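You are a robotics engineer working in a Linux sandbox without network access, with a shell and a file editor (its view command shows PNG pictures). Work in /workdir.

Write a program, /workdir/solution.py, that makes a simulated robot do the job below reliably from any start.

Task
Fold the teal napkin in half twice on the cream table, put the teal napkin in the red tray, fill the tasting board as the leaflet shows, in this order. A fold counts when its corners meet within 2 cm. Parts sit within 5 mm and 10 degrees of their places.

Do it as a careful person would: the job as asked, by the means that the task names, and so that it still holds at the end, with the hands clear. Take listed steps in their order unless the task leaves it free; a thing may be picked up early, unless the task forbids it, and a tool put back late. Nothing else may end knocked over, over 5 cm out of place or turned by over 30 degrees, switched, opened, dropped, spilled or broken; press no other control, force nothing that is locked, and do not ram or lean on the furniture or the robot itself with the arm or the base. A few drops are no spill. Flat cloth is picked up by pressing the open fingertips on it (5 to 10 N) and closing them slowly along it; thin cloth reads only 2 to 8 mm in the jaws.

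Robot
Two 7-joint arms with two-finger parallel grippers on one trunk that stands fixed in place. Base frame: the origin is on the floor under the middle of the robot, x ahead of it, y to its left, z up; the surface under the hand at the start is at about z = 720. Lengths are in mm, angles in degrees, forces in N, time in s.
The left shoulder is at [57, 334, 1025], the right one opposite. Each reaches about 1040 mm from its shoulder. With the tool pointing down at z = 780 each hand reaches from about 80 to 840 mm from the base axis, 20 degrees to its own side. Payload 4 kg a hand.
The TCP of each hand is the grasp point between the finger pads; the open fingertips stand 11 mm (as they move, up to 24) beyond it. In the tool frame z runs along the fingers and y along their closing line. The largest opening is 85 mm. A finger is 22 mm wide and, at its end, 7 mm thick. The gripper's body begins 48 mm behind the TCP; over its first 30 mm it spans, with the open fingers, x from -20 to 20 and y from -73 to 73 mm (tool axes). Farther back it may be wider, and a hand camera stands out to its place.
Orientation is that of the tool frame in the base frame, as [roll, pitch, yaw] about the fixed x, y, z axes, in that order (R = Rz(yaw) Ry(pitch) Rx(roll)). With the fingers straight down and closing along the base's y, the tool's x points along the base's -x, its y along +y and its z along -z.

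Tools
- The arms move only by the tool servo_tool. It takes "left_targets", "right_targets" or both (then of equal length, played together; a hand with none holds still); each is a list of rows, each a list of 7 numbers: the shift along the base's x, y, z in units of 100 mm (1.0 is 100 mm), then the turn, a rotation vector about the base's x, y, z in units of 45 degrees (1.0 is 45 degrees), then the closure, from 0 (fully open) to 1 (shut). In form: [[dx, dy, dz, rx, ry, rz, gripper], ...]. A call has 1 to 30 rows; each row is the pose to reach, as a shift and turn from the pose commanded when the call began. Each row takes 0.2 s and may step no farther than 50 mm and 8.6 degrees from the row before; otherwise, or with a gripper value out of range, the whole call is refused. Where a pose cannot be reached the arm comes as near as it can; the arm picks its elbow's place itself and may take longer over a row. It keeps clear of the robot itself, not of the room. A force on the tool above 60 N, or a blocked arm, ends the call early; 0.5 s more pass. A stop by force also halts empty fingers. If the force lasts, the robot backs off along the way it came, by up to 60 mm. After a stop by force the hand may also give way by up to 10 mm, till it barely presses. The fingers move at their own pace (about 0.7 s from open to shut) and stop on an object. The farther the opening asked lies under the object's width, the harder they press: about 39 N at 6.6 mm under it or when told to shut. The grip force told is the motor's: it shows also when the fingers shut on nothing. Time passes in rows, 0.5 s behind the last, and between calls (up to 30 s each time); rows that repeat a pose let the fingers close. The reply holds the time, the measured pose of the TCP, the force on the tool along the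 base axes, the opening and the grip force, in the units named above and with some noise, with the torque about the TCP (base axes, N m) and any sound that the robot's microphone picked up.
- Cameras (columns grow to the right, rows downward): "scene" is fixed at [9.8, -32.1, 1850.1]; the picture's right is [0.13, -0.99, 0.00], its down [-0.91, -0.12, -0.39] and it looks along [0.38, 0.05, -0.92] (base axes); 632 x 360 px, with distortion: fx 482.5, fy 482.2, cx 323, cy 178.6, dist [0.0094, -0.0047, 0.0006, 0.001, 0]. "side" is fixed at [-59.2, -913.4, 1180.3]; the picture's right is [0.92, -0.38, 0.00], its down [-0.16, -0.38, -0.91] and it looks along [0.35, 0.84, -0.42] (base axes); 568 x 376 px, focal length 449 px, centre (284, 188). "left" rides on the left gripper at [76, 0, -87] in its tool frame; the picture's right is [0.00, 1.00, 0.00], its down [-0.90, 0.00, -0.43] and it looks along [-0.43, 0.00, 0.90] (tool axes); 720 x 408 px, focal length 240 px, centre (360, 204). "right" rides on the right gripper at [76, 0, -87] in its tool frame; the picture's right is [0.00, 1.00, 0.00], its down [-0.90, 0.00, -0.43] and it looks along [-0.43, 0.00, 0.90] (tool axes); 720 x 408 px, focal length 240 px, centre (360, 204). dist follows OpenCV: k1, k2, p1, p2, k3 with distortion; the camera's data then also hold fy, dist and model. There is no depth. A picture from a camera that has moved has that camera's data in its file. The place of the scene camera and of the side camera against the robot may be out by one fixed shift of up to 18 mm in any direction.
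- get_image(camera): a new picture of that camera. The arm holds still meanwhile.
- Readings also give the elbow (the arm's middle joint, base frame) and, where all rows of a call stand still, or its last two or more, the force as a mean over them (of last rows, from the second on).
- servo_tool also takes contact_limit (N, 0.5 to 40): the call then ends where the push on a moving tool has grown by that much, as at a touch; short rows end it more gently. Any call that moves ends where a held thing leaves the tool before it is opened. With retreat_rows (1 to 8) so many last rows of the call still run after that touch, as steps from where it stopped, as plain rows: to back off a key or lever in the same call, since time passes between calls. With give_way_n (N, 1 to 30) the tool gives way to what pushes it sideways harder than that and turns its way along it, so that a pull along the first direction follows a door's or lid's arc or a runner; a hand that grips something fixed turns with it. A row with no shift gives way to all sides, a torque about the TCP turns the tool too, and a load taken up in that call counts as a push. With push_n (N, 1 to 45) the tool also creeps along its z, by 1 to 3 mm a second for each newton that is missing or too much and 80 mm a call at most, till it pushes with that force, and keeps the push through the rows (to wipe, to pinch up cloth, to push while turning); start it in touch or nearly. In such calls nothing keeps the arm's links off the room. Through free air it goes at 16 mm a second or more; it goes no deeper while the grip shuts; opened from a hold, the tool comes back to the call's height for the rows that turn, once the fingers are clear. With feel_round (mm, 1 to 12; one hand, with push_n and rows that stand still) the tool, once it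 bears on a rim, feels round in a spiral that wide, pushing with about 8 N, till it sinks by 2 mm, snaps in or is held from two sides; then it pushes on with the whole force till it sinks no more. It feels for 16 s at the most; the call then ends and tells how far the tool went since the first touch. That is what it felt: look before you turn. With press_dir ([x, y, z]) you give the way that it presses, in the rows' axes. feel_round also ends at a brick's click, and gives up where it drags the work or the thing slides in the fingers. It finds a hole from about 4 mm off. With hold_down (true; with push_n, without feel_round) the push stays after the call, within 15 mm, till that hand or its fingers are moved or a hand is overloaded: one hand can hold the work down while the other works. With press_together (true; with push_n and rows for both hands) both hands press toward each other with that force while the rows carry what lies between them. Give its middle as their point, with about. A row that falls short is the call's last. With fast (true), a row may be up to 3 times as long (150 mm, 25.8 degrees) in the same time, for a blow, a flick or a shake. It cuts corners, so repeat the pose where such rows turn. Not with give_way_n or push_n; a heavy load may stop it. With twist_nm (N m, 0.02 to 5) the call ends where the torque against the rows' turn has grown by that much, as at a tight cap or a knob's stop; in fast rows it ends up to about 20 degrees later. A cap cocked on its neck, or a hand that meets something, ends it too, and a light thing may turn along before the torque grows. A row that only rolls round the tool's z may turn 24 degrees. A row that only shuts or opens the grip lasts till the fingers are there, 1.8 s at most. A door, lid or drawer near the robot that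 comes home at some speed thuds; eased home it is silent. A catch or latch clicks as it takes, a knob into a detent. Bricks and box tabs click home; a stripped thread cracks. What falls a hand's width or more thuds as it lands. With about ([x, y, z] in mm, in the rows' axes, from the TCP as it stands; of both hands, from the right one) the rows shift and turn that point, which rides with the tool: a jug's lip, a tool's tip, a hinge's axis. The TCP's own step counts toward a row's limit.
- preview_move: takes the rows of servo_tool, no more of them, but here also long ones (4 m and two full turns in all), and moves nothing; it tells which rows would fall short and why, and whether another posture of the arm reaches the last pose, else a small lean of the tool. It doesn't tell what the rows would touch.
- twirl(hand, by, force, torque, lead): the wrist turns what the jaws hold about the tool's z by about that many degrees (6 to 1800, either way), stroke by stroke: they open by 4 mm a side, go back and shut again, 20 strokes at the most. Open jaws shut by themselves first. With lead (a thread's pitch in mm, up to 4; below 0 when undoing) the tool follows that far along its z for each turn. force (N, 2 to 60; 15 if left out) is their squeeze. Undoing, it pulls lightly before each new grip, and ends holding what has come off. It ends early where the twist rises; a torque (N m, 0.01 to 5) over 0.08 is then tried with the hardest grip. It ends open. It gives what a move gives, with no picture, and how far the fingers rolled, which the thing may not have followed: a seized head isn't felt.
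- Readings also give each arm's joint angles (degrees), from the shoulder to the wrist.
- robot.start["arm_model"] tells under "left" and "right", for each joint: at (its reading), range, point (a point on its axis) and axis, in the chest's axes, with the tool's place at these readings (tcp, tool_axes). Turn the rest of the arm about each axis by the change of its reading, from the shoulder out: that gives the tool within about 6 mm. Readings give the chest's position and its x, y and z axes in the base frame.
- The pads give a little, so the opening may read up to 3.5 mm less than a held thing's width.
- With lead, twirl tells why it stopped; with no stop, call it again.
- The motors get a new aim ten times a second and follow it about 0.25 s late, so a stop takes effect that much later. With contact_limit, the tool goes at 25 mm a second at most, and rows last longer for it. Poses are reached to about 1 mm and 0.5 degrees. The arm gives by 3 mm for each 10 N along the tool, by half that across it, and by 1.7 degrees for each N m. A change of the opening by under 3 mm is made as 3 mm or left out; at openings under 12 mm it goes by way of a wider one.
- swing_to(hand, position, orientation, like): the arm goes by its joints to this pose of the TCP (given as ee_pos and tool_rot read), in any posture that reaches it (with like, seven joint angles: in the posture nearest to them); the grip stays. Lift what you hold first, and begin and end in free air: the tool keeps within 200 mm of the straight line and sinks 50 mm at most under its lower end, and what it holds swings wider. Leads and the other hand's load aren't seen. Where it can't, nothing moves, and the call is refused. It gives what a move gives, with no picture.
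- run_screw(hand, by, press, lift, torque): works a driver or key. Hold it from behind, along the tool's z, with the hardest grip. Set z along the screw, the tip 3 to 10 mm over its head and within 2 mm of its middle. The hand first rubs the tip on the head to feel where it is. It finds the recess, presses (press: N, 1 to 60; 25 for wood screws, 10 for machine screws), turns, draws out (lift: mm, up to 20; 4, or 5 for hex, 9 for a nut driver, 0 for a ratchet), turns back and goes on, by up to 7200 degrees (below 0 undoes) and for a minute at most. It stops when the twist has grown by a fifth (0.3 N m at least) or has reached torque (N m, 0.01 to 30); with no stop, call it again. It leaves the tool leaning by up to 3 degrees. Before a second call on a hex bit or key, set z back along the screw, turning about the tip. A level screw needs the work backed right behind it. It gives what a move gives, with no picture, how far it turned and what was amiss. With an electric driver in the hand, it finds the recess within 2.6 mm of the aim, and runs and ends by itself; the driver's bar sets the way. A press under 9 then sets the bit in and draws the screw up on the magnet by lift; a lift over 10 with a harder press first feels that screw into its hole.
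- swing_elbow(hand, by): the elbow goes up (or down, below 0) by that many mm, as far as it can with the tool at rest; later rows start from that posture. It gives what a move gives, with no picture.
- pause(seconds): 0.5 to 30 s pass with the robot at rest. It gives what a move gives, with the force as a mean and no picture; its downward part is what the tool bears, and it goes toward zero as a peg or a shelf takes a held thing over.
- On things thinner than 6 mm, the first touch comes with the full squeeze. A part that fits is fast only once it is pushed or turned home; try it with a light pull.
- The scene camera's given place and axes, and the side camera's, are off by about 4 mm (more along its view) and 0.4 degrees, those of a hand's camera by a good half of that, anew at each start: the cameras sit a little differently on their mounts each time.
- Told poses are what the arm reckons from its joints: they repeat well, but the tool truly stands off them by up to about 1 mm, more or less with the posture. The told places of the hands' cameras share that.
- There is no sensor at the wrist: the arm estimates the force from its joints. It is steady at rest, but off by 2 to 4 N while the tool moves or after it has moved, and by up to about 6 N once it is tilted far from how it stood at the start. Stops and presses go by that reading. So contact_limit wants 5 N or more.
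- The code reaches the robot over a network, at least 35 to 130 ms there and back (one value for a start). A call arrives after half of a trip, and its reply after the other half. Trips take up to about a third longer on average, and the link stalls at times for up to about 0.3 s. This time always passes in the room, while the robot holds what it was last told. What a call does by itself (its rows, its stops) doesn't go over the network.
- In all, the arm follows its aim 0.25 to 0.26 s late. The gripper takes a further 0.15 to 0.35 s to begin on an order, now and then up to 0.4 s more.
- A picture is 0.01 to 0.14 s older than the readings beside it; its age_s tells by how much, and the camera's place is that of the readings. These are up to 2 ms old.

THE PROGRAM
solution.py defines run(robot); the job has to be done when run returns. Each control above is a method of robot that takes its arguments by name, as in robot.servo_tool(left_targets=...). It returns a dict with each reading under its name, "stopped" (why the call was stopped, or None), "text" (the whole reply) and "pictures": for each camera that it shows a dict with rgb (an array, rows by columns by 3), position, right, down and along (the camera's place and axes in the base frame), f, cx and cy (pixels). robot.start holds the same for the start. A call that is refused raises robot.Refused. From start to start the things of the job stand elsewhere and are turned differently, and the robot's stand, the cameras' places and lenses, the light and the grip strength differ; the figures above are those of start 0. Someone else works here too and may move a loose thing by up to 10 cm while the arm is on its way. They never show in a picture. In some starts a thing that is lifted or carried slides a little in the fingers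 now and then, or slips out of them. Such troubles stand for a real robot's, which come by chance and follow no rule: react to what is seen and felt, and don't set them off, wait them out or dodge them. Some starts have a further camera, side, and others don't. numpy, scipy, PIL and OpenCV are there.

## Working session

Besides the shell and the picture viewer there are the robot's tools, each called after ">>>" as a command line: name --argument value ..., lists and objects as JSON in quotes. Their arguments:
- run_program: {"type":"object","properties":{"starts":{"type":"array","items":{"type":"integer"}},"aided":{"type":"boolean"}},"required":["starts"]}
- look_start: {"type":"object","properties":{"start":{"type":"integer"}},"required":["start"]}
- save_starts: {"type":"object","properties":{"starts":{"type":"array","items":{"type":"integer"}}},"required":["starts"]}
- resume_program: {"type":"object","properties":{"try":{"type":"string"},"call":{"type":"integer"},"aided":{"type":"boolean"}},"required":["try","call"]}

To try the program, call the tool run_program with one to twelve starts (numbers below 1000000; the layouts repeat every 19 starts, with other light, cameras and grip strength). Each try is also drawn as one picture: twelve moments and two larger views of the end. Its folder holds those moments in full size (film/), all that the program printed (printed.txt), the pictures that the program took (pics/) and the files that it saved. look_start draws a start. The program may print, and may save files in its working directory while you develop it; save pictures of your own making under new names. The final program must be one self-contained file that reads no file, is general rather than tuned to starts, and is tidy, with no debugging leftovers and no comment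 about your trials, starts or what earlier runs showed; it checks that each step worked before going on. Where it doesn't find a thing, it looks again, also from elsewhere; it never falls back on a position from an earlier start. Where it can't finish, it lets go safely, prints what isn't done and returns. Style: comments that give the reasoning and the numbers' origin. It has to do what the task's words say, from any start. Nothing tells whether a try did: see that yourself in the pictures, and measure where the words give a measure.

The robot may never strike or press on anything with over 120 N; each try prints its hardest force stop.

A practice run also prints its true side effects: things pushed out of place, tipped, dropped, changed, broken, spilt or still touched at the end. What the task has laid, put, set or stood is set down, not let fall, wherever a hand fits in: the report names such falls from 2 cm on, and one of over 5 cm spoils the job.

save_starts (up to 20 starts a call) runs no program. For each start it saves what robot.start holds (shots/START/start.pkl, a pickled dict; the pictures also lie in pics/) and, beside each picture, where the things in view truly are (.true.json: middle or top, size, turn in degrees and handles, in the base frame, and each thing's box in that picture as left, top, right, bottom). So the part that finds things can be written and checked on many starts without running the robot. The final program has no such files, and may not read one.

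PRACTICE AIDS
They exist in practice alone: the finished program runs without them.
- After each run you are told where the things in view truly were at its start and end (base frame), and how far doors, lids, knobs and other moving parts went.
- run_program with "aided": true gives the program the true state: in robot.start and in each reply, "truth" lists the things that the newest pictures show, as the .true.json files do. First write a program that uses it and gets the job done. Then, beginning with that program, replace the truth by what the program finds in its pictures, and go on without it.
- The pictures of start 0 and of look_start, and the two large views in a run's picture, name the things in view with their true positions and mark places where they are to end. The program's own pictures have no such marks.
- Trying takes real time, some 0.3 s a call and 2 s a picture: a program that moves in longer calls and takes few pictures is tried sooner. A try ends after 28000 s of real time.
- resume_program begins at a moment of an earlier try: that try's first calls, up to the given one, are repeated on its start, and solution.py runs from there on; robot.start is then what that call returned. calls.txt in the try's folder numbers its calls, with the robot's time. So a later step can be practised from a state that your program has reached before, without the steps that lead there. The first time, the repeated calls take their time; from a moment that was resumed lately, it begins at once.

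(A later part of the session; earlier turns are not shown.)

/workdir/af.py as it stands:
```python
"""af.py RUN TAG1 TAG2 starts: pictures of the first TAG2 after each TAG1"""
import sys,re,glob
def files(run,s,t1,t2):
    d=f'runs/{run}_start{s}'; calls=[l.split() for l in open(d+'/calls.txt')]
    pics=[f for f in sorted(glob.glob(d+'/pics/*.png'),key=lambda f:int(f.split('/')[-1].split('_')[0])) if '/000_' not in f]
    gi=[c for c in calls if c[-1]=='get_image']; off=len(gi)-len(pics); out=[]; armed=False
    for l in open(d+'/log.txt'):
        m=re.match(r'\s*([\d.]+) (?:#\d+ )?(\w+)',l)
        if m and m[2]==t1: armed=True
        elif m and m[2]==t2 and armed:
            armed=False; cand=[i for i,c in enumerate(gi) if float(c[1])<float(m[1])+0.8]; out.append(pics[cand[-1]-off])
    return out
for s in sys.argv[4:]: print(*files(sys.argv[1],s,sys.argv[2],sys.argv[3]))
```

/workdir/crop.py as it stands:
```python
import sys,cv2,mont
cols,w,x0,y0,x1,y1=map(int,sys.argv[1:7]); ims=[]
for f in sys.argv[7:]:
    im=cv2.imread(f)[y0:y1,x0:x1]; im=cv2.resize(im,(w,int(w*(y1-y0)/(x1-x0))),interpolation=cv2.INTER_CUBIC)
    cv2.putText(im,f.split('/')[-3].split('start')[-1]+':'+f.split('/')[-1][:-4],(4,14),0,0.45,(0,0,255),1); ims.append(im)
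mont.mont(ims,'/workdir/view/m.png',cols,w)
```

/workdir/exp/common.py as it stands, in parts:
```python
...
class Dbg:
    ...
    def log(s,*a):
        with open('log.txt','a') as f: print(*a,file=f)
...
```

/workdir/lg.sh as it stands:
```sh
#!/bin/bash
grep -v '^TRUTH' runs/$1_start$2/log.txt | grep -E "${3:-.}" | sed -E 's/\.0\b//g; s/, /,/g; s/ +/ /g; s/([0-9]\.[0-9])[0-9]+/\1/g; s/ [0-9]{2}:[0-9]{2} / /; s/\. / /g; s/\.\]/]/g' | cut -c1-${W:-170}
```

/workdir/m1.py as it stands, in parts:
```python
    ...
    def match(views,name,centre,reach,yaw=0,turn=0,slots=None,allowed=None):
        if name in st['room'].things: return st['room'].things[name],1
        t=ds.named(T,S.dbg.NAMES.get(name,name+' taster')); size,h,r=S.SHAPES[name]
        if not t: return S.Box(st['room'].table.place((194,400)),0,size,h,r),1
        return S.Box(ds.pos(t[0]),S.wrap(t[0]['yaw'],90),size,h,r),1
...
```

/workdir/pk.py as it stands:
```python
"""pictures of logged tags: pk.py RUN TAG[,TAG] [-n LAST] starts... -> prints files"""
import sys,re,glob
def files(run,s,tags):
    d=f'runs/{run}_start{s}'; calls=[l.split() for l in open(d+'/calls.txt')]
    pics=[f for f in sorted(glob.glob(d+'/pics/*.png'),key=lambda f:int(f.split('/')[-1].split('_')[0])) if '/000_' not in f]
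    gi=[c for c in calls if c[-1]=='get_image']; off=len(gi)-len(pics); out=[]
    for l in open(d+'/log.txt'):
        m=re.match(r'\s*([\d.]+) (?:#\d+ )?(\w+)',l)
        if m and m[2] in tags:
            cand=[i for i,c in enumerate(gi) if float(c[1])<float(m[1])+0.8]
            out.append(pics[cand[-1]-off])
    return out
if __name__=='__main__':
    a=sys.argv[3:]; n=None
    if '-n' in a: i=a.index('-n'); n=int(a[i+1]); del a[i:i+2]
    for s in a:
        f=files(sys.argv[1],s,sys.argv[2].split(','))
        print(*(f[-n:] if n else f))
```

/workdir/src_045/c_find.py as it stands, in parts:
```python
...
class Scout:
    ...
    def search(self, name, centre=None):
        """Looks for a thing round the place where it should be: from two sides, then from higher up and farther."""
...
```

View /workdir/view/m.png

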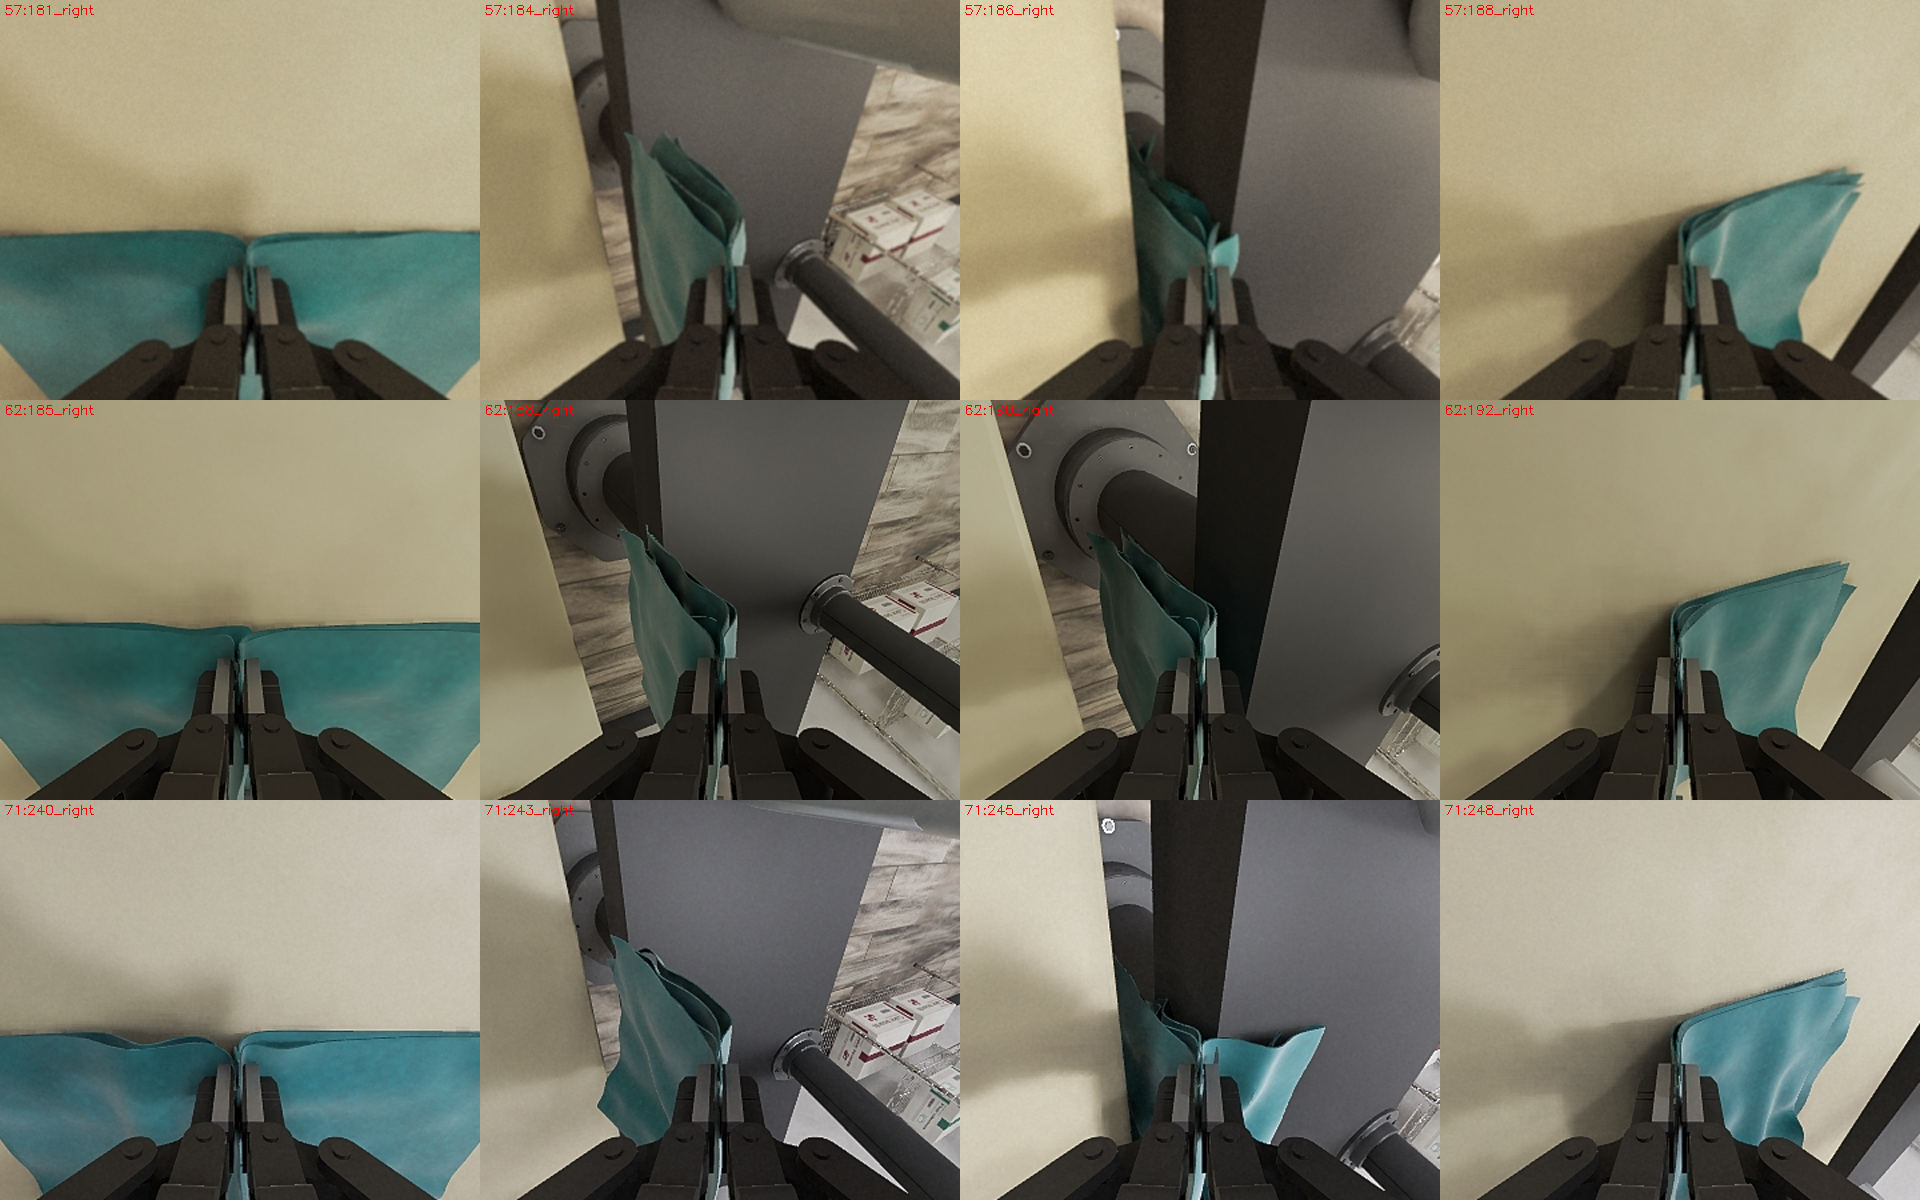

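```bash
cd /workdir && cat > ss.py <<'E'
"""ss.py RUN starts: compact story of the spread"""
import sys,re,ast,numpy as np,glob
run=sys.argv[1]
starts=sys.argv[2:] or sorted([d.split('start')[-1] for d in glob.glob(f'runs/{run}_start*')],key=int)
for s in starts:
    out=[]; L=open(f'runs/{run}_start{s}/log.txt').read().split('\n')
    for i,l in enumerate(L):
        if l.startswith('FLAT'): out.append('FLAT'+l.split()[1].split('.')[0]); break
        m=re.match(r'\s*([\d.]+) (?:#\d+ )?(\w+)(?: (\[\[.*\]\]) d (\d+) (\d+) (\d+) (\d+) x (\d+) (\d+))?',l)
        if m and m[2] in('look','fan','tent','trailed','pulled'):
            a=re.search(r'area ([\d.]+)',L[i+1]); t=f'\n  {float(m[1]):.0f} ' if m[2]=='look' else ''
            if m[3]: out.append(t+m[2]+(f'({a[1]})' if a else '')+(f'x{m[8]}/{m[9]}' if m[2] in('fan','tent') else '[%s %s %s %s]'%m.groups()[3:7]))
            else: out.append(t+m[2]+(f'({a[1]})' if a else ''))
        elif ' pinch ' in l: out.append(l.split()[1][0].upper()+l.split(' op ')[1].split()[0].split('.')[0]+':'+l.split(' w ')[1].split()[0])
        elif l.startswith(('  hem','  tip','  flat')): out.append(' '.join(l.split()[:1]+(l.split()[1:] if 'flat' in l else [])))
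        elif l.startswith(('SETB','GIVE','STOP','TEXT','LIM')): out.append('!'+l[8:50])
    print(s,*out)
E
python3 ss.py 046
```

```text
57 
  73 look(0.19)[130 55 119 149] R34:2.0 fan(0.57)x443/49 L46:2.0 hem tent(0.58)x348/120 L36:0.0 L46:2.0 flat False -1.0 trailed[292 283 316 302] 
  212 look(0.96)[304 297 312 305] pulled[313 311 316 314] 
  246 look(0.99)[309 310 310 309] FLAT246
58 
  94 look(0.19)[111 71 132 129] R34:2.0 fan(0.49)x447/50 L46:2.0 hem tent(0.49)x413/63 L46:1.7 flat False -1.0 trailed[302 287 309 303] 
  223 look(0.99)[302 308 307 296] pulled[308 314 310 308] 
  258 look(0.98)[305 313 301 297] FLAT257
59 
  94 look(0.20)[124 72 174 150] R34:1.7 fan(0.39)x425/82 L46:2.3 hem tent(0.47)x433/110 L36:0.0 L46:2.1 flat False -1.0 trailed[290 294 303 295] 
  218 look(0.98)[307 297 302 291] pulled[309 312 306 305] 
  249 look(0.97)[305 310 297 293] FLAT248
60 
  90 look(0.24)[108 99 202 151] R34:2.4 fan(0.39)x410/137 L46:1.9 hem tent(0.44)x422/108 L46:1.7 flat False -1.0 trailed[278 300 304 269] 
  208 look(0.95)[300 303 303 281] R46:1.9 L46:1.7 flat True 1.0 trailed[290 296 277 303] 
  275 look(0.98)[308 299 285 303] R46:1.9 L46:1.7 flat True 1.0 trailed[288 294 287 304] 
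  350 look(0.97)[311 293 287 304] R46:1.9 L46:1.7 flat True 1.0 trailed[289 295 286 304] 
  424 look(0.97)[310 293 287 304] !
61 
  77 look(0.23)[103 98 167 136] R34:0.0 R44:1.9 fan(0.42)x348/128 L46:2.5 hem tent(0.49)x355/162 !no second corner shows 
  201 look(0.52)[267 311 156 242] R34:1.9 fan(0.49)x402/51 L46:1.9 hem tent(0.69)x423/181 L36:0.0 L46:2.5 flat False -1.0 trailed[311 308 297 281] 
  362 look(0.99)[309 300 311 302] FLAT362
62 
  93 look(0.22)[88 101 182 166] R34:2.0 fan(0.38)x410/41 L46:2.0 hem tent(0.57)x409/82 L46:2.0 flat False -1.0 trailed[297 295 314 290] 
  205 look(0.96)[295 305 312 302] pulled[307 313 314 311] 
  234 look(0.99)[307 313 310 306] FLAT233
63 !the fingers missed the part 
  115 look(0.21)[107 85 114 173] R34:2.0 fan(0.48)x445/41 L46:2.0 hem tent(0.61)x414/106 !no second corner shows 
  203 look(0.61)[280 294 190 310] R34:2.0 fan(0.31)x359/30 !the first grip was not on a corner 
  251 look(0.29)[137 247 270 118] R34:2.0 fan(0.45)x289/216 !the first grip was not on a corner 
  311 look(0.42)[62 231 59 266] R34:2.0 fan(0.32)x406/75 L34:1.5 tip tent(0.51)x429/9 L36:0.0 L46:2.4 flat False -1.0 trailed[242 276 299 269] 
  452 look(0.50)[252 272 296 291] !
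65 
  102 look(0.23)[108 75 150 140] R34:3.2 fan(0.43)x385/20 L46:2.1 hem tent(0.48)x394/147 L36:1.6 flat False -1.0 trailed[204 186 159 281] 
  235 look(0.35)[208 186 171 266] R34:2.1 fan(0.58)x436/9 L46:2.1 hem tent(0.63)x424/109 !no second corner shows 
  319 look(0.63)[197 307 296 305] R46:0.0 R56:0.7 R66:2.1 !the napkin's corner is no longer where it  
  394 look(0.64)[162 290 284 264] !
66 
  102 look(0.23)[122 62 144 165] R34:2.0 fan(0.51)x438/26 L46:2.0 hem tent(0.58)x417/88 R46:1.7 !the napkin's corner is no longer where it  
  205 look(0.60)[304 293 208 296] R46:2.0 L46:2.0 flat True -1.0 trailed[286 280 300 310] 
  270 look(0.96)[298 285 305 309] R46:2.0 L46:1.7 flat True 1.0 trailed[298 312 296 290] 
  335 look(0.97)[300 310 300 296] pulled[310 313 308 305] 
  363 look(1.00)[310 312 301 302] FLAT362
69 
  74 look(0.22)[116 72 154 152] R34:2.0 fan(0.34)x416/104 L46:0.0 L51:1.6 hem tent(0.68)x434/217 R46:2.0 !the napkin's corner is no longer where it  
  183 look(0.68)[299 133 285 282] R46:2.0 L46:2.4 flat True -1.0 trailed[300 224 258 283] 
  248 look(0.96)[300 259 278 300] R46:2.0 L46:1.6 flat True 1.0 trailed[298 246 311 306] 
  318 look(0.91)[289 268 308 302] R46:2.0 L46:1.6 flat True 1.0 trailed[315 221 286 288] 
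  398 look(0.90)[314 220 291 300] !
71 
  55 look(0.22)[106 112 176 139] !the napkin's corner is no longer where it  
  66 look(0.22)[106 112 176 139] R34:0.0 R44:2.1 fan(0.39)x307/117 !the first grip was not on a corner 
  133 look(0.37)[128 194 163 170] R34:1.7 fan(0.40)x402/85 L46:2.1 hem tent(0.55)x408/107 !no second corner shows 
  217 look(0.55)[299 222 287 199] R34:1.7 fan(0.40)x429/25 L46:2.1 hem tent(0.37)x405/50 L36:0.0 L46:2.1 flat False -1.0 trailed[300 311 292 287] 
  348 look(0.97)[298 310 294 306] pulled[311 313 309 311] 
  382 look(0.99)[302 307 307 309] FLAT382
74 !the fingers missed the part 
  115 look(0.21)[107 84 181 181] R34:1.6 fan(0.32)x374/123 L34:1.6 tip tent(0.44)x382/190 L46:1.6 flat False -1.0 trailed[295 142 295 294] 
  235 look(0.72)[299 141 311 280] R46:2.0 L46:2.0 flat True 1.0 trailed[313 287 293 289] 
  306 look(0.88)[311 221 309 310] R46:1.6 L46:2.0 flat True 1.0 trailed[300 309 294 290] 
  374 look(0.98)[301 308 295 298] pulled[307 309 311 306] 
  410 look(1.00)[307 309 303 300] FLAT409
```

```bash
cd /workdir && python3 crop.py 6 320 170 0 550 290 $(python3 pk.py 046 tent 61 63 65 71 66 69 74) $(python3 af.py 046 trailed look 60 63 65 69 74); for s in 63 74; do W=200 ./lg.sh 046 $s 'AIM|gripped|LOST|SETB|recover' | head -6; done
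```

```text
59.2 #25 AIM chocolate taster [-11.1 -1.4]
 63.5 gripped foot [532.9 143 720 ] true [620 155 720] tilt 0 yaw -158 w 45.2 0 F [1 1 1]
SETBACK the fingers missed the part
 63.5 LOST true [620 155 720] tilt 0 yaw -158 w 45.2 0 F [1 1 1]
73 #37 AIM chocolate taster [-2.5 -0.2]
 77.3 gripped foot [617.7 154.9 720 ] true [619 155 720] tilt 0 yaw -157 w 48.5 18.4 F [0 1 1]
72 #36 AIM strawberry taster [0.5 0.7]
 76.7 gripped foot [601.7 11.7 720 ] true [627 77 720] tilt 0 yaw 67 w 45.2 0.1 F [-1 -1 1]
SETBACK the fingers missed the part
 76.7 LOST true [627 77 720] tilt 0 yaw 67 w 45.2 0.1 F [-1 -1 1]
93 #49 AIM strawberry taster [0.9 0.1]
 97.8 gripped foot [628.1 76.7 720 ] true [627 77 720] tilt 0 yaw 67 w 48.4 17.3 F [-1 -1 1]
```

View /workdir/view/m.png

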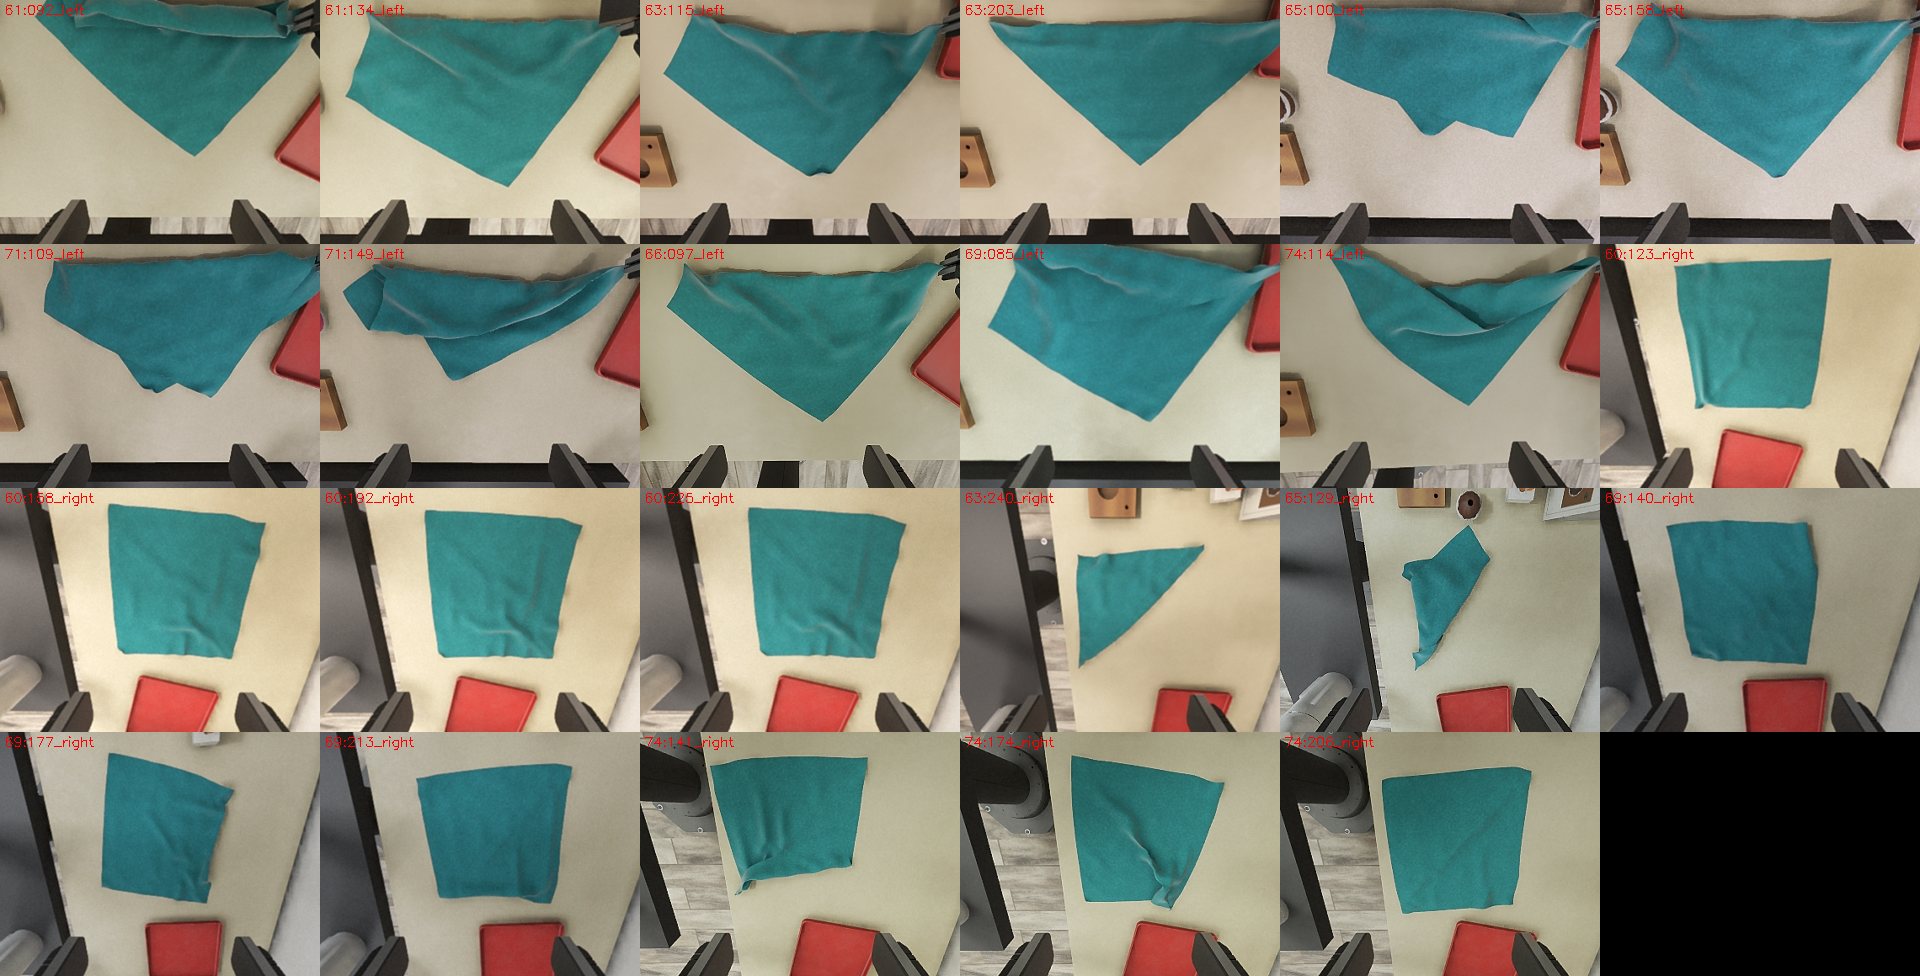

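```bash
cd /workdir && wc -l src/*.py exp/*.py && cat build.sh && cat src/a_motion.py
```

```text
   360 src/a_motion.py
   204 src/b_room.py
   195 src/c_find.py
   111 src/d_outline.py
   235 src/e_cloth.py
   387 src/f_napkin.py
    51 src/f_tray.py
   302 src/g_parts.py
    43 src/h_run.py
    63 exp/common.py
    23 exp/e1.py
    21 exp/e10.py
     6 exp/e11.py
    45 exp/e2.py
     7 exp/e3.py
     7 exp/e4.py
    28 exp/e5.py
    20 exp/e6.py
    46 exp/e7.py
    32 exp/e8.py
    49 exp/e9.py
    59 exp/lib.py
    15 exp/p1.py
    82 exp/q.py
    10 exp/r1.py
   126 exp/rel.py
  2527 total
#!/bin/bash
cd /workdir; cat src/*.py > solution.py; for f in "$@"; do cat exp/$f.py >> solution.py; done; python3 -m py_compile solution.py; date
from collections import namedtuple
from functools import cached_property, partial

import cv2
import numpy as np
from scipy import ndimage, optimize
from scipy.spatial.transform import Rotation

HANDS = ("left", "right")
OTHER = {"left": "right", "right": "left"}
UP = np.array([0.0, 0.0, 1.0])
FULL_OPEN = 85.0
HAND_CAMERA = np.array([76.0, 0.0, -87.0])   # in the tool's axes


class GiveUp(Exception):
    """A step that cannot be finished; the message says why."""


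class Setback(GiveUp):
    """A step that went wrong, but may work when it is tried afresh."""


# ---------------------------------------------------------------- geometry

def unit(v):
    v = np.asarray(v, float)
    return v / max(np.linalg.norm(v), 1e-9)


def norm(v):
    return float(np.linalg.norm(v))


def heading(degrees):
    return np.array([np.cos(np.radians(degrees)), np.sin(np.radians(degrees))])


def bearing(v):
    return float(np.degrees(np.arctan2(v[1], v[0])))


def perp(v):
    return np.array([-v[1], v[0]])


def wrap(angle, period=360.0):
    return (angle + period / 2) % period - period / 2


def at(xy, z):
    return np.array([xy[0], xy[1], z], float)


def tip_reach(opening):
    """How far the fingertips stand beyond the TCP: 11 mm open, 24 mm shut, on the arc of a 57 mm link."""
    return np.sqrt(57.15 ** 2 - (opening / 2 - 5.5) ** 2) - 32.55


# ------------------------------------------------------------------ motion

class Pose:
    """A hand's aim: TCP, yaw about the vertical, lean and jaw opening.

    At yaw 0 the fingers point down and close along y, and the hand camera looks along +x. The yaw is not wrapped,
    since the last joint is not endless. `lean` is the level direction in which the fingers point, times the
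    degrees by which they do so.
    """

    def __init__(self, p, yaw, lean=(0.0, 0.0), opening=FULL_OPEN):
        self.p, self.yaw, self.opening = np.array(p, float), float(yaw), float(opening)
        self.lean = np.array(lean, float)

    def but(self, **changes):
        return Pose(**{**vars(self), **changes})

    def shifted(self, by):
        return self.but(p=self.p + by)

    def turned(self, by):
        """Turned about the vertical, so that what the hand holds upright stays so."""
        return self.but(yaw=self.yaw + by, lean=norm(self.lean) * heading(bearing(self.lean) + by))

    def towards(self, other, t):
        return Pose(**{k: v + t * (getattr(other, k) - v) for k, v in vars(self).items()})

    @property
    def axes(self):
        tilt = Rotation.from_rotvec([self.lean[1], -self.lean[0], 0.0], degrees=True)
        return (tilt * Rotation.from_euler("z", self.yaw, degrees=True)).as_matrix() @ np.diag([-1.0, 1.0, -1.0])


class Arms:
    """The robot's tools in terms of absolute poses."""

    SHOULDER = {"left": np.array([57.0, 334.0, 1025.0]), "right": np.array([57.0, -334.0, 1025.0])}
    UPPER_ARM, FOREARM, WRIST_BACK = 421.0, 314.0, 310.0   # from the arm model; the last runs from the wrist joint to the TCP
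    WRIST_RANGE = (280.0, 715.0)   # shoulder to wrist joint: 260 mm folded up and 734 mm stretched, less margins

    def __init__(self, robot):
        self.robot, self.reply = robot, robot.start
        self.yaw, self.opening = {}, {}
        self.lens = {hand: np.zeros(3) for hand in HANDS}   # how far each camera sits off its told place, in its axes
        for hand in HANDS:
            self.unwrap_yaw(hand)
            self.opening[hand] = min(self.width(hand), FULL_OPEN) if self.squeeze(hand) < 10 else 0.0

    def width(self, hand):
        return self.reply[hand + "_grip_width"]

    def squeeze(self, hand):
        return self.reply[hand + "_finger_force"]

    def force(self, hand):
        return np.array(self.reply.get(hand + "_mean force", self.reply[hand + "_wrist_force"]), float)

    def pose(self, hand):
        """The measured pose, with the opening that was last asked for."""
        axes = Rotation.from_euler("xyz", self.reply[hand + "_tool_rot"], degrees=True).as_matrix()
        lean = unit(axes[:2, 2]) * np.degrees(np.arccos(np.clip(-axes[2, 2], -1, 1)))
        turn = Pose(np.zeros(3), 0.0, lean).axes.T @ axes
        yaw = self.yaw[hand] + wrap(-bearing(turn[:2, 0]) - self.yaw[hand])
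        return Pose(self.reply[hand + "_ee_pos"], yaw, lean, self.opening[hand])

    def overreach(self, hand, pose):
        """The vector by which the wrist would have to lie beyond its range."""
        arm = pose.p - self.WRIST_BACK * pose.axes[:, 2] - self.SHOULDER[hand]
        return unit(arm) * (norm(arm) - np.clip(norm(arm), *self.WRIST_RANGE))

    def wrist_bend(self, hand, pose):
        """The angle between the forearm and the tool when the elbow is up."""
        arm = pose.p - self.WRIST_BACK * pose.axes[:, 2] - self.SHOULDER[hand]
        way, length = unit(arm), np.clip(norm(arm), *self.WRIST_RANGE)
        along = (length ** 2 + self.FOREARM ** 2 - self.UPPER_ARM ** 2) / (2 * length * self.FOREARM)
        forearm = along * way + np.sqrt(1 - along ** 2) * unit(way * way[2] - UP)
        return float(np.degrees(np.arccos(forearm @ pose.axes[:, 2])))

    def reaches(self, hand, pose):
        return not self.overreach(hand, pose).any() and self.wrist_bend(hand, pose) < 110   # that joint ends at 117

    def middle_yaw(self, hand, place):
        """The yaw at which the last joint is in the middle of its range: the camera then faces the shoulder."""
        return bearing(place[:2] - self.SHOULDER[hand][:2]) + (180.0 if hand == "left" else -180.0)

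    def unwrap_yaw(self, hand):
        joint = self.reply[hand + "_joint angles"][6]
        middle = self.middle_yaw(hand, np.array(self.reply[hand + "_ee_pos"]))
        self.yaw[hand] = middle - joint if hand == "left" else middle + joint

    def allowed_yaw(self, hand, place, yaw, period=360.0, near=None):
        """Of the yaws that equal `yaw` up to `period`, the one nearest to `near` that the last joint has room for."""
        middle = self.middle_yaw(hand, place)
        near = self.yaw[hand] if near is None else near
        options = middle + wrap(yaw - middle, period) + period * np.arange(-180 // period - 1, 180 // period + 2)
        return float(min(options, key=lambda y: abs(y - near) + 100 * max(abs(y - middle) - 160, 0)))

    def call(self, tool, **arguments):
        try:
            self.reply = getattr(self.robot, tool)(**arguments)
        except self.robot.Refused as why:
            raise Setback(f"the robot refused a move: {why}") from None
        return self.reply

    def picture(self, hand):
        return View(self.robot.get_image(camera=hand)["pictures"][hand], self.width(hand), self.lens[hand])

    def play(self, rows, **options):
        """Plays one pose per row for each hand in `rows`; returns why it was stopped, or None."""
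        base = {hand: self.pose(hand) for hand in rows}
        count = len(next(iter(rows.values())))
        first = 0
        while first < count:
            # A call takes 30 rows, and its turns must stay under half a revolution to be unambiguous.
            last = first + 1
            while last < min(first + 30, count) and all(abs(rows[h][last].yaw - base[h].yaw) < 150 for h in rows):
                last += 1
            targets = {}
            for hand, poses in rows.items():
                targets[hand + "_targets"] = [self._row(base[hand], pose) for pose in poses[first:last]]
                base[hand] = poses[last - 1]
                self.yaw[hand], self.opening[hand] = base[hand].yaw, base[hand].opening
            stopped = self.call("servo_tool", **targets, **options)["stopped"]
            if stopped:
                return stopped
            if not options and any(norm(self.pose(hand).p - base[hand].p) > 12 for hand in rows):
                return "the arm fell short of its aim"
            first = last
        return None

    @staticmethod
    def _row(base, pose):
        turn = Rotation.from_matrix(pose.axes @ base.axes.T).as_rotvec(degrees=True)
        closure = np.clip(1 - pose.opening / FULL_OPEN, 0, 1)
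        return [float(v) for v in (*(pose.p - base.p) / 100, *turn / 45, closure)]

    def move(self, ways, step=40.0, rest=0, **options):
        """Moves each hand in `ways` through its poses in straight lines, `step` mm a row, then rests some rows."""
        ways = {hand: way if isinstance(way, list) else [way] for hand, way in ways.items()}
        now = {hand: self.pose(hand) for hand in ways}
        rows = {hand: [] for hand in ways}
        for goals in zip(*ways.values()):
            goals = dict(zip(ways, goals))
            count = 1
            for hand, goal in goals.items():
                turn = np.hypot(goal.yaw - now[hand].yaw, norm(goal.lean - now[hand].lean))
                count = max(count, int(np.ceil(norm(goal.p - now[hand].p) / step)), int(np.ceil(turn / 7.5)))
            for hand, goal in goals.items():
                rows[hand] += [now[hand].towards(goal, (i + 1) / count) for i in range(count)]
            now = goals
        return self.play({hand: poses + poses[-1:] * rest for hand, poses in rows.items()}, **options)


# ------------------------------------------------------------------ vision

# Each colour's middle and spread in `tint`, as red less green, blue less green, and green.
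COLOURS = {
    "table": ((0.0, -0.02, -0.1), (0.05, 0.07, 0.6)),
    "white": ((-0.04, 0.17, -0.1), (0.06, 0.1, 0.5)),
    "wood": ((0.26, -0.24, -0.6), (0.14, 0.15, 0.9)),
    "red": ((0.9, 0.07, -0.9), (0.33, 0.25, 0.9)),
    "vanilla": ((0.0, -0.06, 0.0), (0.05, 0.09, 0.4)),
    "strawberry": ((0.3, 0.19, -0.25), (0.17, 0.1, 0.5)),
    "chocolate": ((0.24, -0.03, -1.05), (0.15, 0.1, 0.5)),
    "number": ((0.45, -0.65, -0.4), (0.22, 0.35, 0.6)),
    "wafer": ((0.2, -0.4, -0.5), (0.15, 0.22, 1.0)),
    "spoon": ((-0.8, 0.12, -0.3), (0.45, 0.3, 0.9)),
}


class View:
    """A picture with its camera: goes between pixels and places in the base frame."""

    def __init__(self, picture, opening=None, shift=(0.0, 0.0, 0.0)):
        self.rgb, self.opening, self.shades = np.asarray(picture["rgb"], np.uint8), opening, {}
        self.axes = np.array([picture["right"], picture["down"], picture["along"]], float)
        self.position = np.array(picture["position"], float) + shift @ self.axes
        self.matrix = np.array([[picture["f"], 0, picture["cx"]],
                                [0, picture.get("fy", picture["f"]), picture["cy"]], [0, 0, 1]], float)
        # cx and cy count from the picture's corner, array indices from the middle of the first pixel.
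        self.matrix[:2, 2] -= 0.5
        self.dist = np.array(picture.get("dist", np.zeros(5)), float)

    def pixels(self, points):
        local = (np.asarray(points, float) - self.position) @ self.axes.T
        depth = np.maximum(local[..., 2], 1e-3)
        x, y = np.clip(local[..., 0] / depth, -3, 3), np.clip(local[..., 1] / depth, -3, 3)
        k1, k2, p1, p2, k3 = self.dist
        r2 = x * x + y * y
        radial = 1 + r2 * (k1 + r2 * (k2 + r2 * k3))
        x, y = x * radial + 2 * p1 * x * y + p2 * (r2 + 2 * x * x), y * radial + p1 * (r2 + 2 * y * y) + 2 * p2 * x * y
        return np.stack([self.matrix[0, 2] + self.matrix[0, 0] * x, self.matrix[1, 2] + self.matrix[1, 1] * y], -1)

    def rays(self, pixels):
        pixels = np.asarray(pixels, float)
        flat = cv2.undistortPoints(pixels.reshape(-1, 1, 2), self.matrix, self.dist).reshape(pixels.shape)
        return np.concatenate([flat, np.ones_like(flat[..., :1])], -1) @ self.axes

    def on_plane(self, pixels, z):
        """The x and y at which the pixels' rays meet the level plane at height z."""
        rays = self.rays(pixels)
        return self.position[:2] + rays[..., :2] * ((z - self.position[2]) / np.minimum(rays[..., 2:], -1e-3))

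    def sample(self, points, image=None):
        """The picture (or an image of its size) at an array of places; 0 outside it."""
        where = self.pixels(points).astype(np.float32)
        return cv2.remap(self.rgb if image is None else image, where[..., 0], where[..., 1], cv2.INTER_LINEAR)

    @cached_property
    def clear(self):
        """1 where the picture shows the room, 0 where a hand camera sees its own fingers."""
        rows, columns = np.indices(self.rgb.shape[:2])
        if self.opening is None:
            return np.ones(rows.shape, np.float32)
        # The fingertips are 120 mm from the lens, so 2 px to the mm; their links slope away down the picture.
        aside = np.abs(columns - self.matrix[0, 2]) - self.opening
        tips = 222 + 15 * (self.opening / FULL_OPEN) ** 3
        fingers = (aside > -10) & (rows > tips + 0.5 * np.maximum(aside - 45, 0))
        return (~fingers & (rows < 365)).astype(np.float32)

    @cached_property
    def logs(self):
        """Log of red, green and blue: differences of these do not change with the brightness."""
        return np.log(cv2.GaussianBlur(self.rgb.astype(np.float32), (0, 0), 0.7) + 8)

    @cached_property
    def tint(self):
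        """`logs` less those of the table, which takes out the light's and the camera's colour cast."""
        logs = self.logs[::6, ::6]
        places = self.on_plane(6.0 * np.moveaxis(np.indices(logs.shape[:2])[::-1], 0, -1), TABLE)
        red, blue = logs[..., 0] - logs[..., 1], logs[..., 2] - logs[..., 1]
        cream = (self.clear[::6, ::6] > 0) & (logs[..., 1] > np.log(70)) & (np.abs(red - 0.08) < 0.2) & (blue > -0.55)
        cream &= (np.abs(places[..., 0] - 540) < 270) & (np.abs(places[..., 1]) < 550)
        return self.logs - (np.median(logs[cream], axis=0) if cream.sum() > 30 else np.float32([5.25, 5.2, 5.0]))

    @cached_property
    def teal(self):
        """About 0.85 on teal things and 0.25 in their sheen; 0.1 on grey ones, 0 on the table."""
        return self.tint @ np.array([-1, 0.5, 0.5], np.float32)

    def shade(self, name):
        """How well, from 0 to 1, each pixel fits a colour, an "edge" or a small "dark" spot, or does "not"."""
        if name not in self.shades:
            green = self.tint[..., 1]
            if name.startswith("not "):
                fit = 1 - self.shade(name[4:])
            elif name == "dark":
                disc = cv2.getStructuringElement(cv2.MORPH_ELLIPSE, (25, 25))
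                fit = cv2.morphologyEx(green, cv2.MORPH_BLACKHAT, disc) / 0.5 - 0.2
            elif name == "edge":
                smooth = cv2.GaussianBlur(self.tint, (0, 0), 1.0)
                fit = cv2.morphologyEx(smooth, cv2.MORPH_GRADIENT, np.ones((3, 3))).max(-1) / 0.09 - 0.35
            else:
                middle, spread = np.float32(COLOURS[name])
                colour = np.stack([self.tint[..., 0] - green, self.tint[..., 2] - green, green], -1)
                fit = 2 - np.sum(((colour - middle) / spread) ** 2, axis=-1)
            self.shades[name] = np.clip(fit, 0, 1) * self.clear
        return self.shades[name]

    def hole(self, mouth, radius, within=6.0):
        """Where the dark hole lies that is expected at the place `mouth`; None if there is none."""
        steps = np.arange(-within - radius - 3, within + radius + 3.1, 0.2)
        patch = mouth + np.stack(np.meshgrid(steps, steps, [0.0], indexing="ij"), -1)[:, :, 0]
        light, clear = self.sample(patch, self.logs[..., 0]), self.sample(patch, self.clear)
        reach = round((radius + 2.5) / 0.2)
        distance = 0.2 * np.hypot(*np.mgrid[-reach:reach + 1, -reach:reach + 1])
        inside, around = distance < radius, (distance >= radius) & (distance < radius + 2.5)
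        # One side of a hole's wall is lit. Cutting off the deepest black keeps the other side from pulling the fit over.
        light = np.maximum(light, np.percentile(light, 60) - 0.6)
        contrast = cv2.matchTemplate(light, np.float32(around / around.sum() - inside / inside.sum()), cv2.TM_CCORR)
        contrast[cv2.matchTemplate(clear, np.float32(inside / inside.sum()), cv2.TM_CCORR) < 0.99] = 0
        best = np.unravel_index(np.argmax(contrast), contrast.shape)
        found = patch[best[0] + reach, best[1] + reach]
        dbg.contrast = contrast.max()  #D
        return found if contrast.max() > 0.15 and norm(found - mouth) < within else None

    def peg_end(self, foot, radius):
        """Where a held peg ends that is expected to end at the place `foot`, before bare table; None if nowhere."""
        # Cast on the level of its end, the peg is a band that runs away from the camera.
        towards, steps = unit((self.position - foot)[:2]), np.arange(-18, 18, 0.2)
        patch = foot[:2] + steps[:, None, None] * towards + steps[None, :, None] * perp(towards)
        tint = self.sample(np.dstack([patch, np.full(patch.shape[:2], foot[2])]), self.tint)
        hue = tint[..., ::2] - tint[..., 1:2]
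        band = (np.linalg.norm(hue - np.median(hue, axis=(0, 1)), axis=-1) > 0.15) & (np.abs(steps) < 9)
        last = np.argmax(0.2 * band.sum(1) < 2.6)
        if last < 10:
            return None
        end = band[max(last - 35, 0):last].sum(0)
        dbg.band = 0.2 * end.sum() / 35  #D
        return at(foot[:2] + (steps[last] - radius) * towards + (end @ steps) / end.sum() * perp(towards), foot[2])

    def covered_by(self, box, slanted=False):
        """The pixels that a box takes up; a slanted one is a wedge that rises along its first axis."""
        foot = box.corners()
        points = [at(p, TABLE) for p in foot] + [at(p, TABLE + box.height) for p in (foot[1:3] if slanted else foot)]
        points = np.array([a + t * (b - a) for a in points for b in points for t in np.linspace(0, 0.5, 6)])
        points = points[(points - self.position) @ self.axes[2] > 20]
        mask = np.zeros(self.rgb.shape[:2], np.uint8)
        if len(points) > 2:
            cv2.fillConvexPoly(mask, cv2.convexHull(self.pixels(points).astype(np.int32)), 1)
        return mask > 0
```

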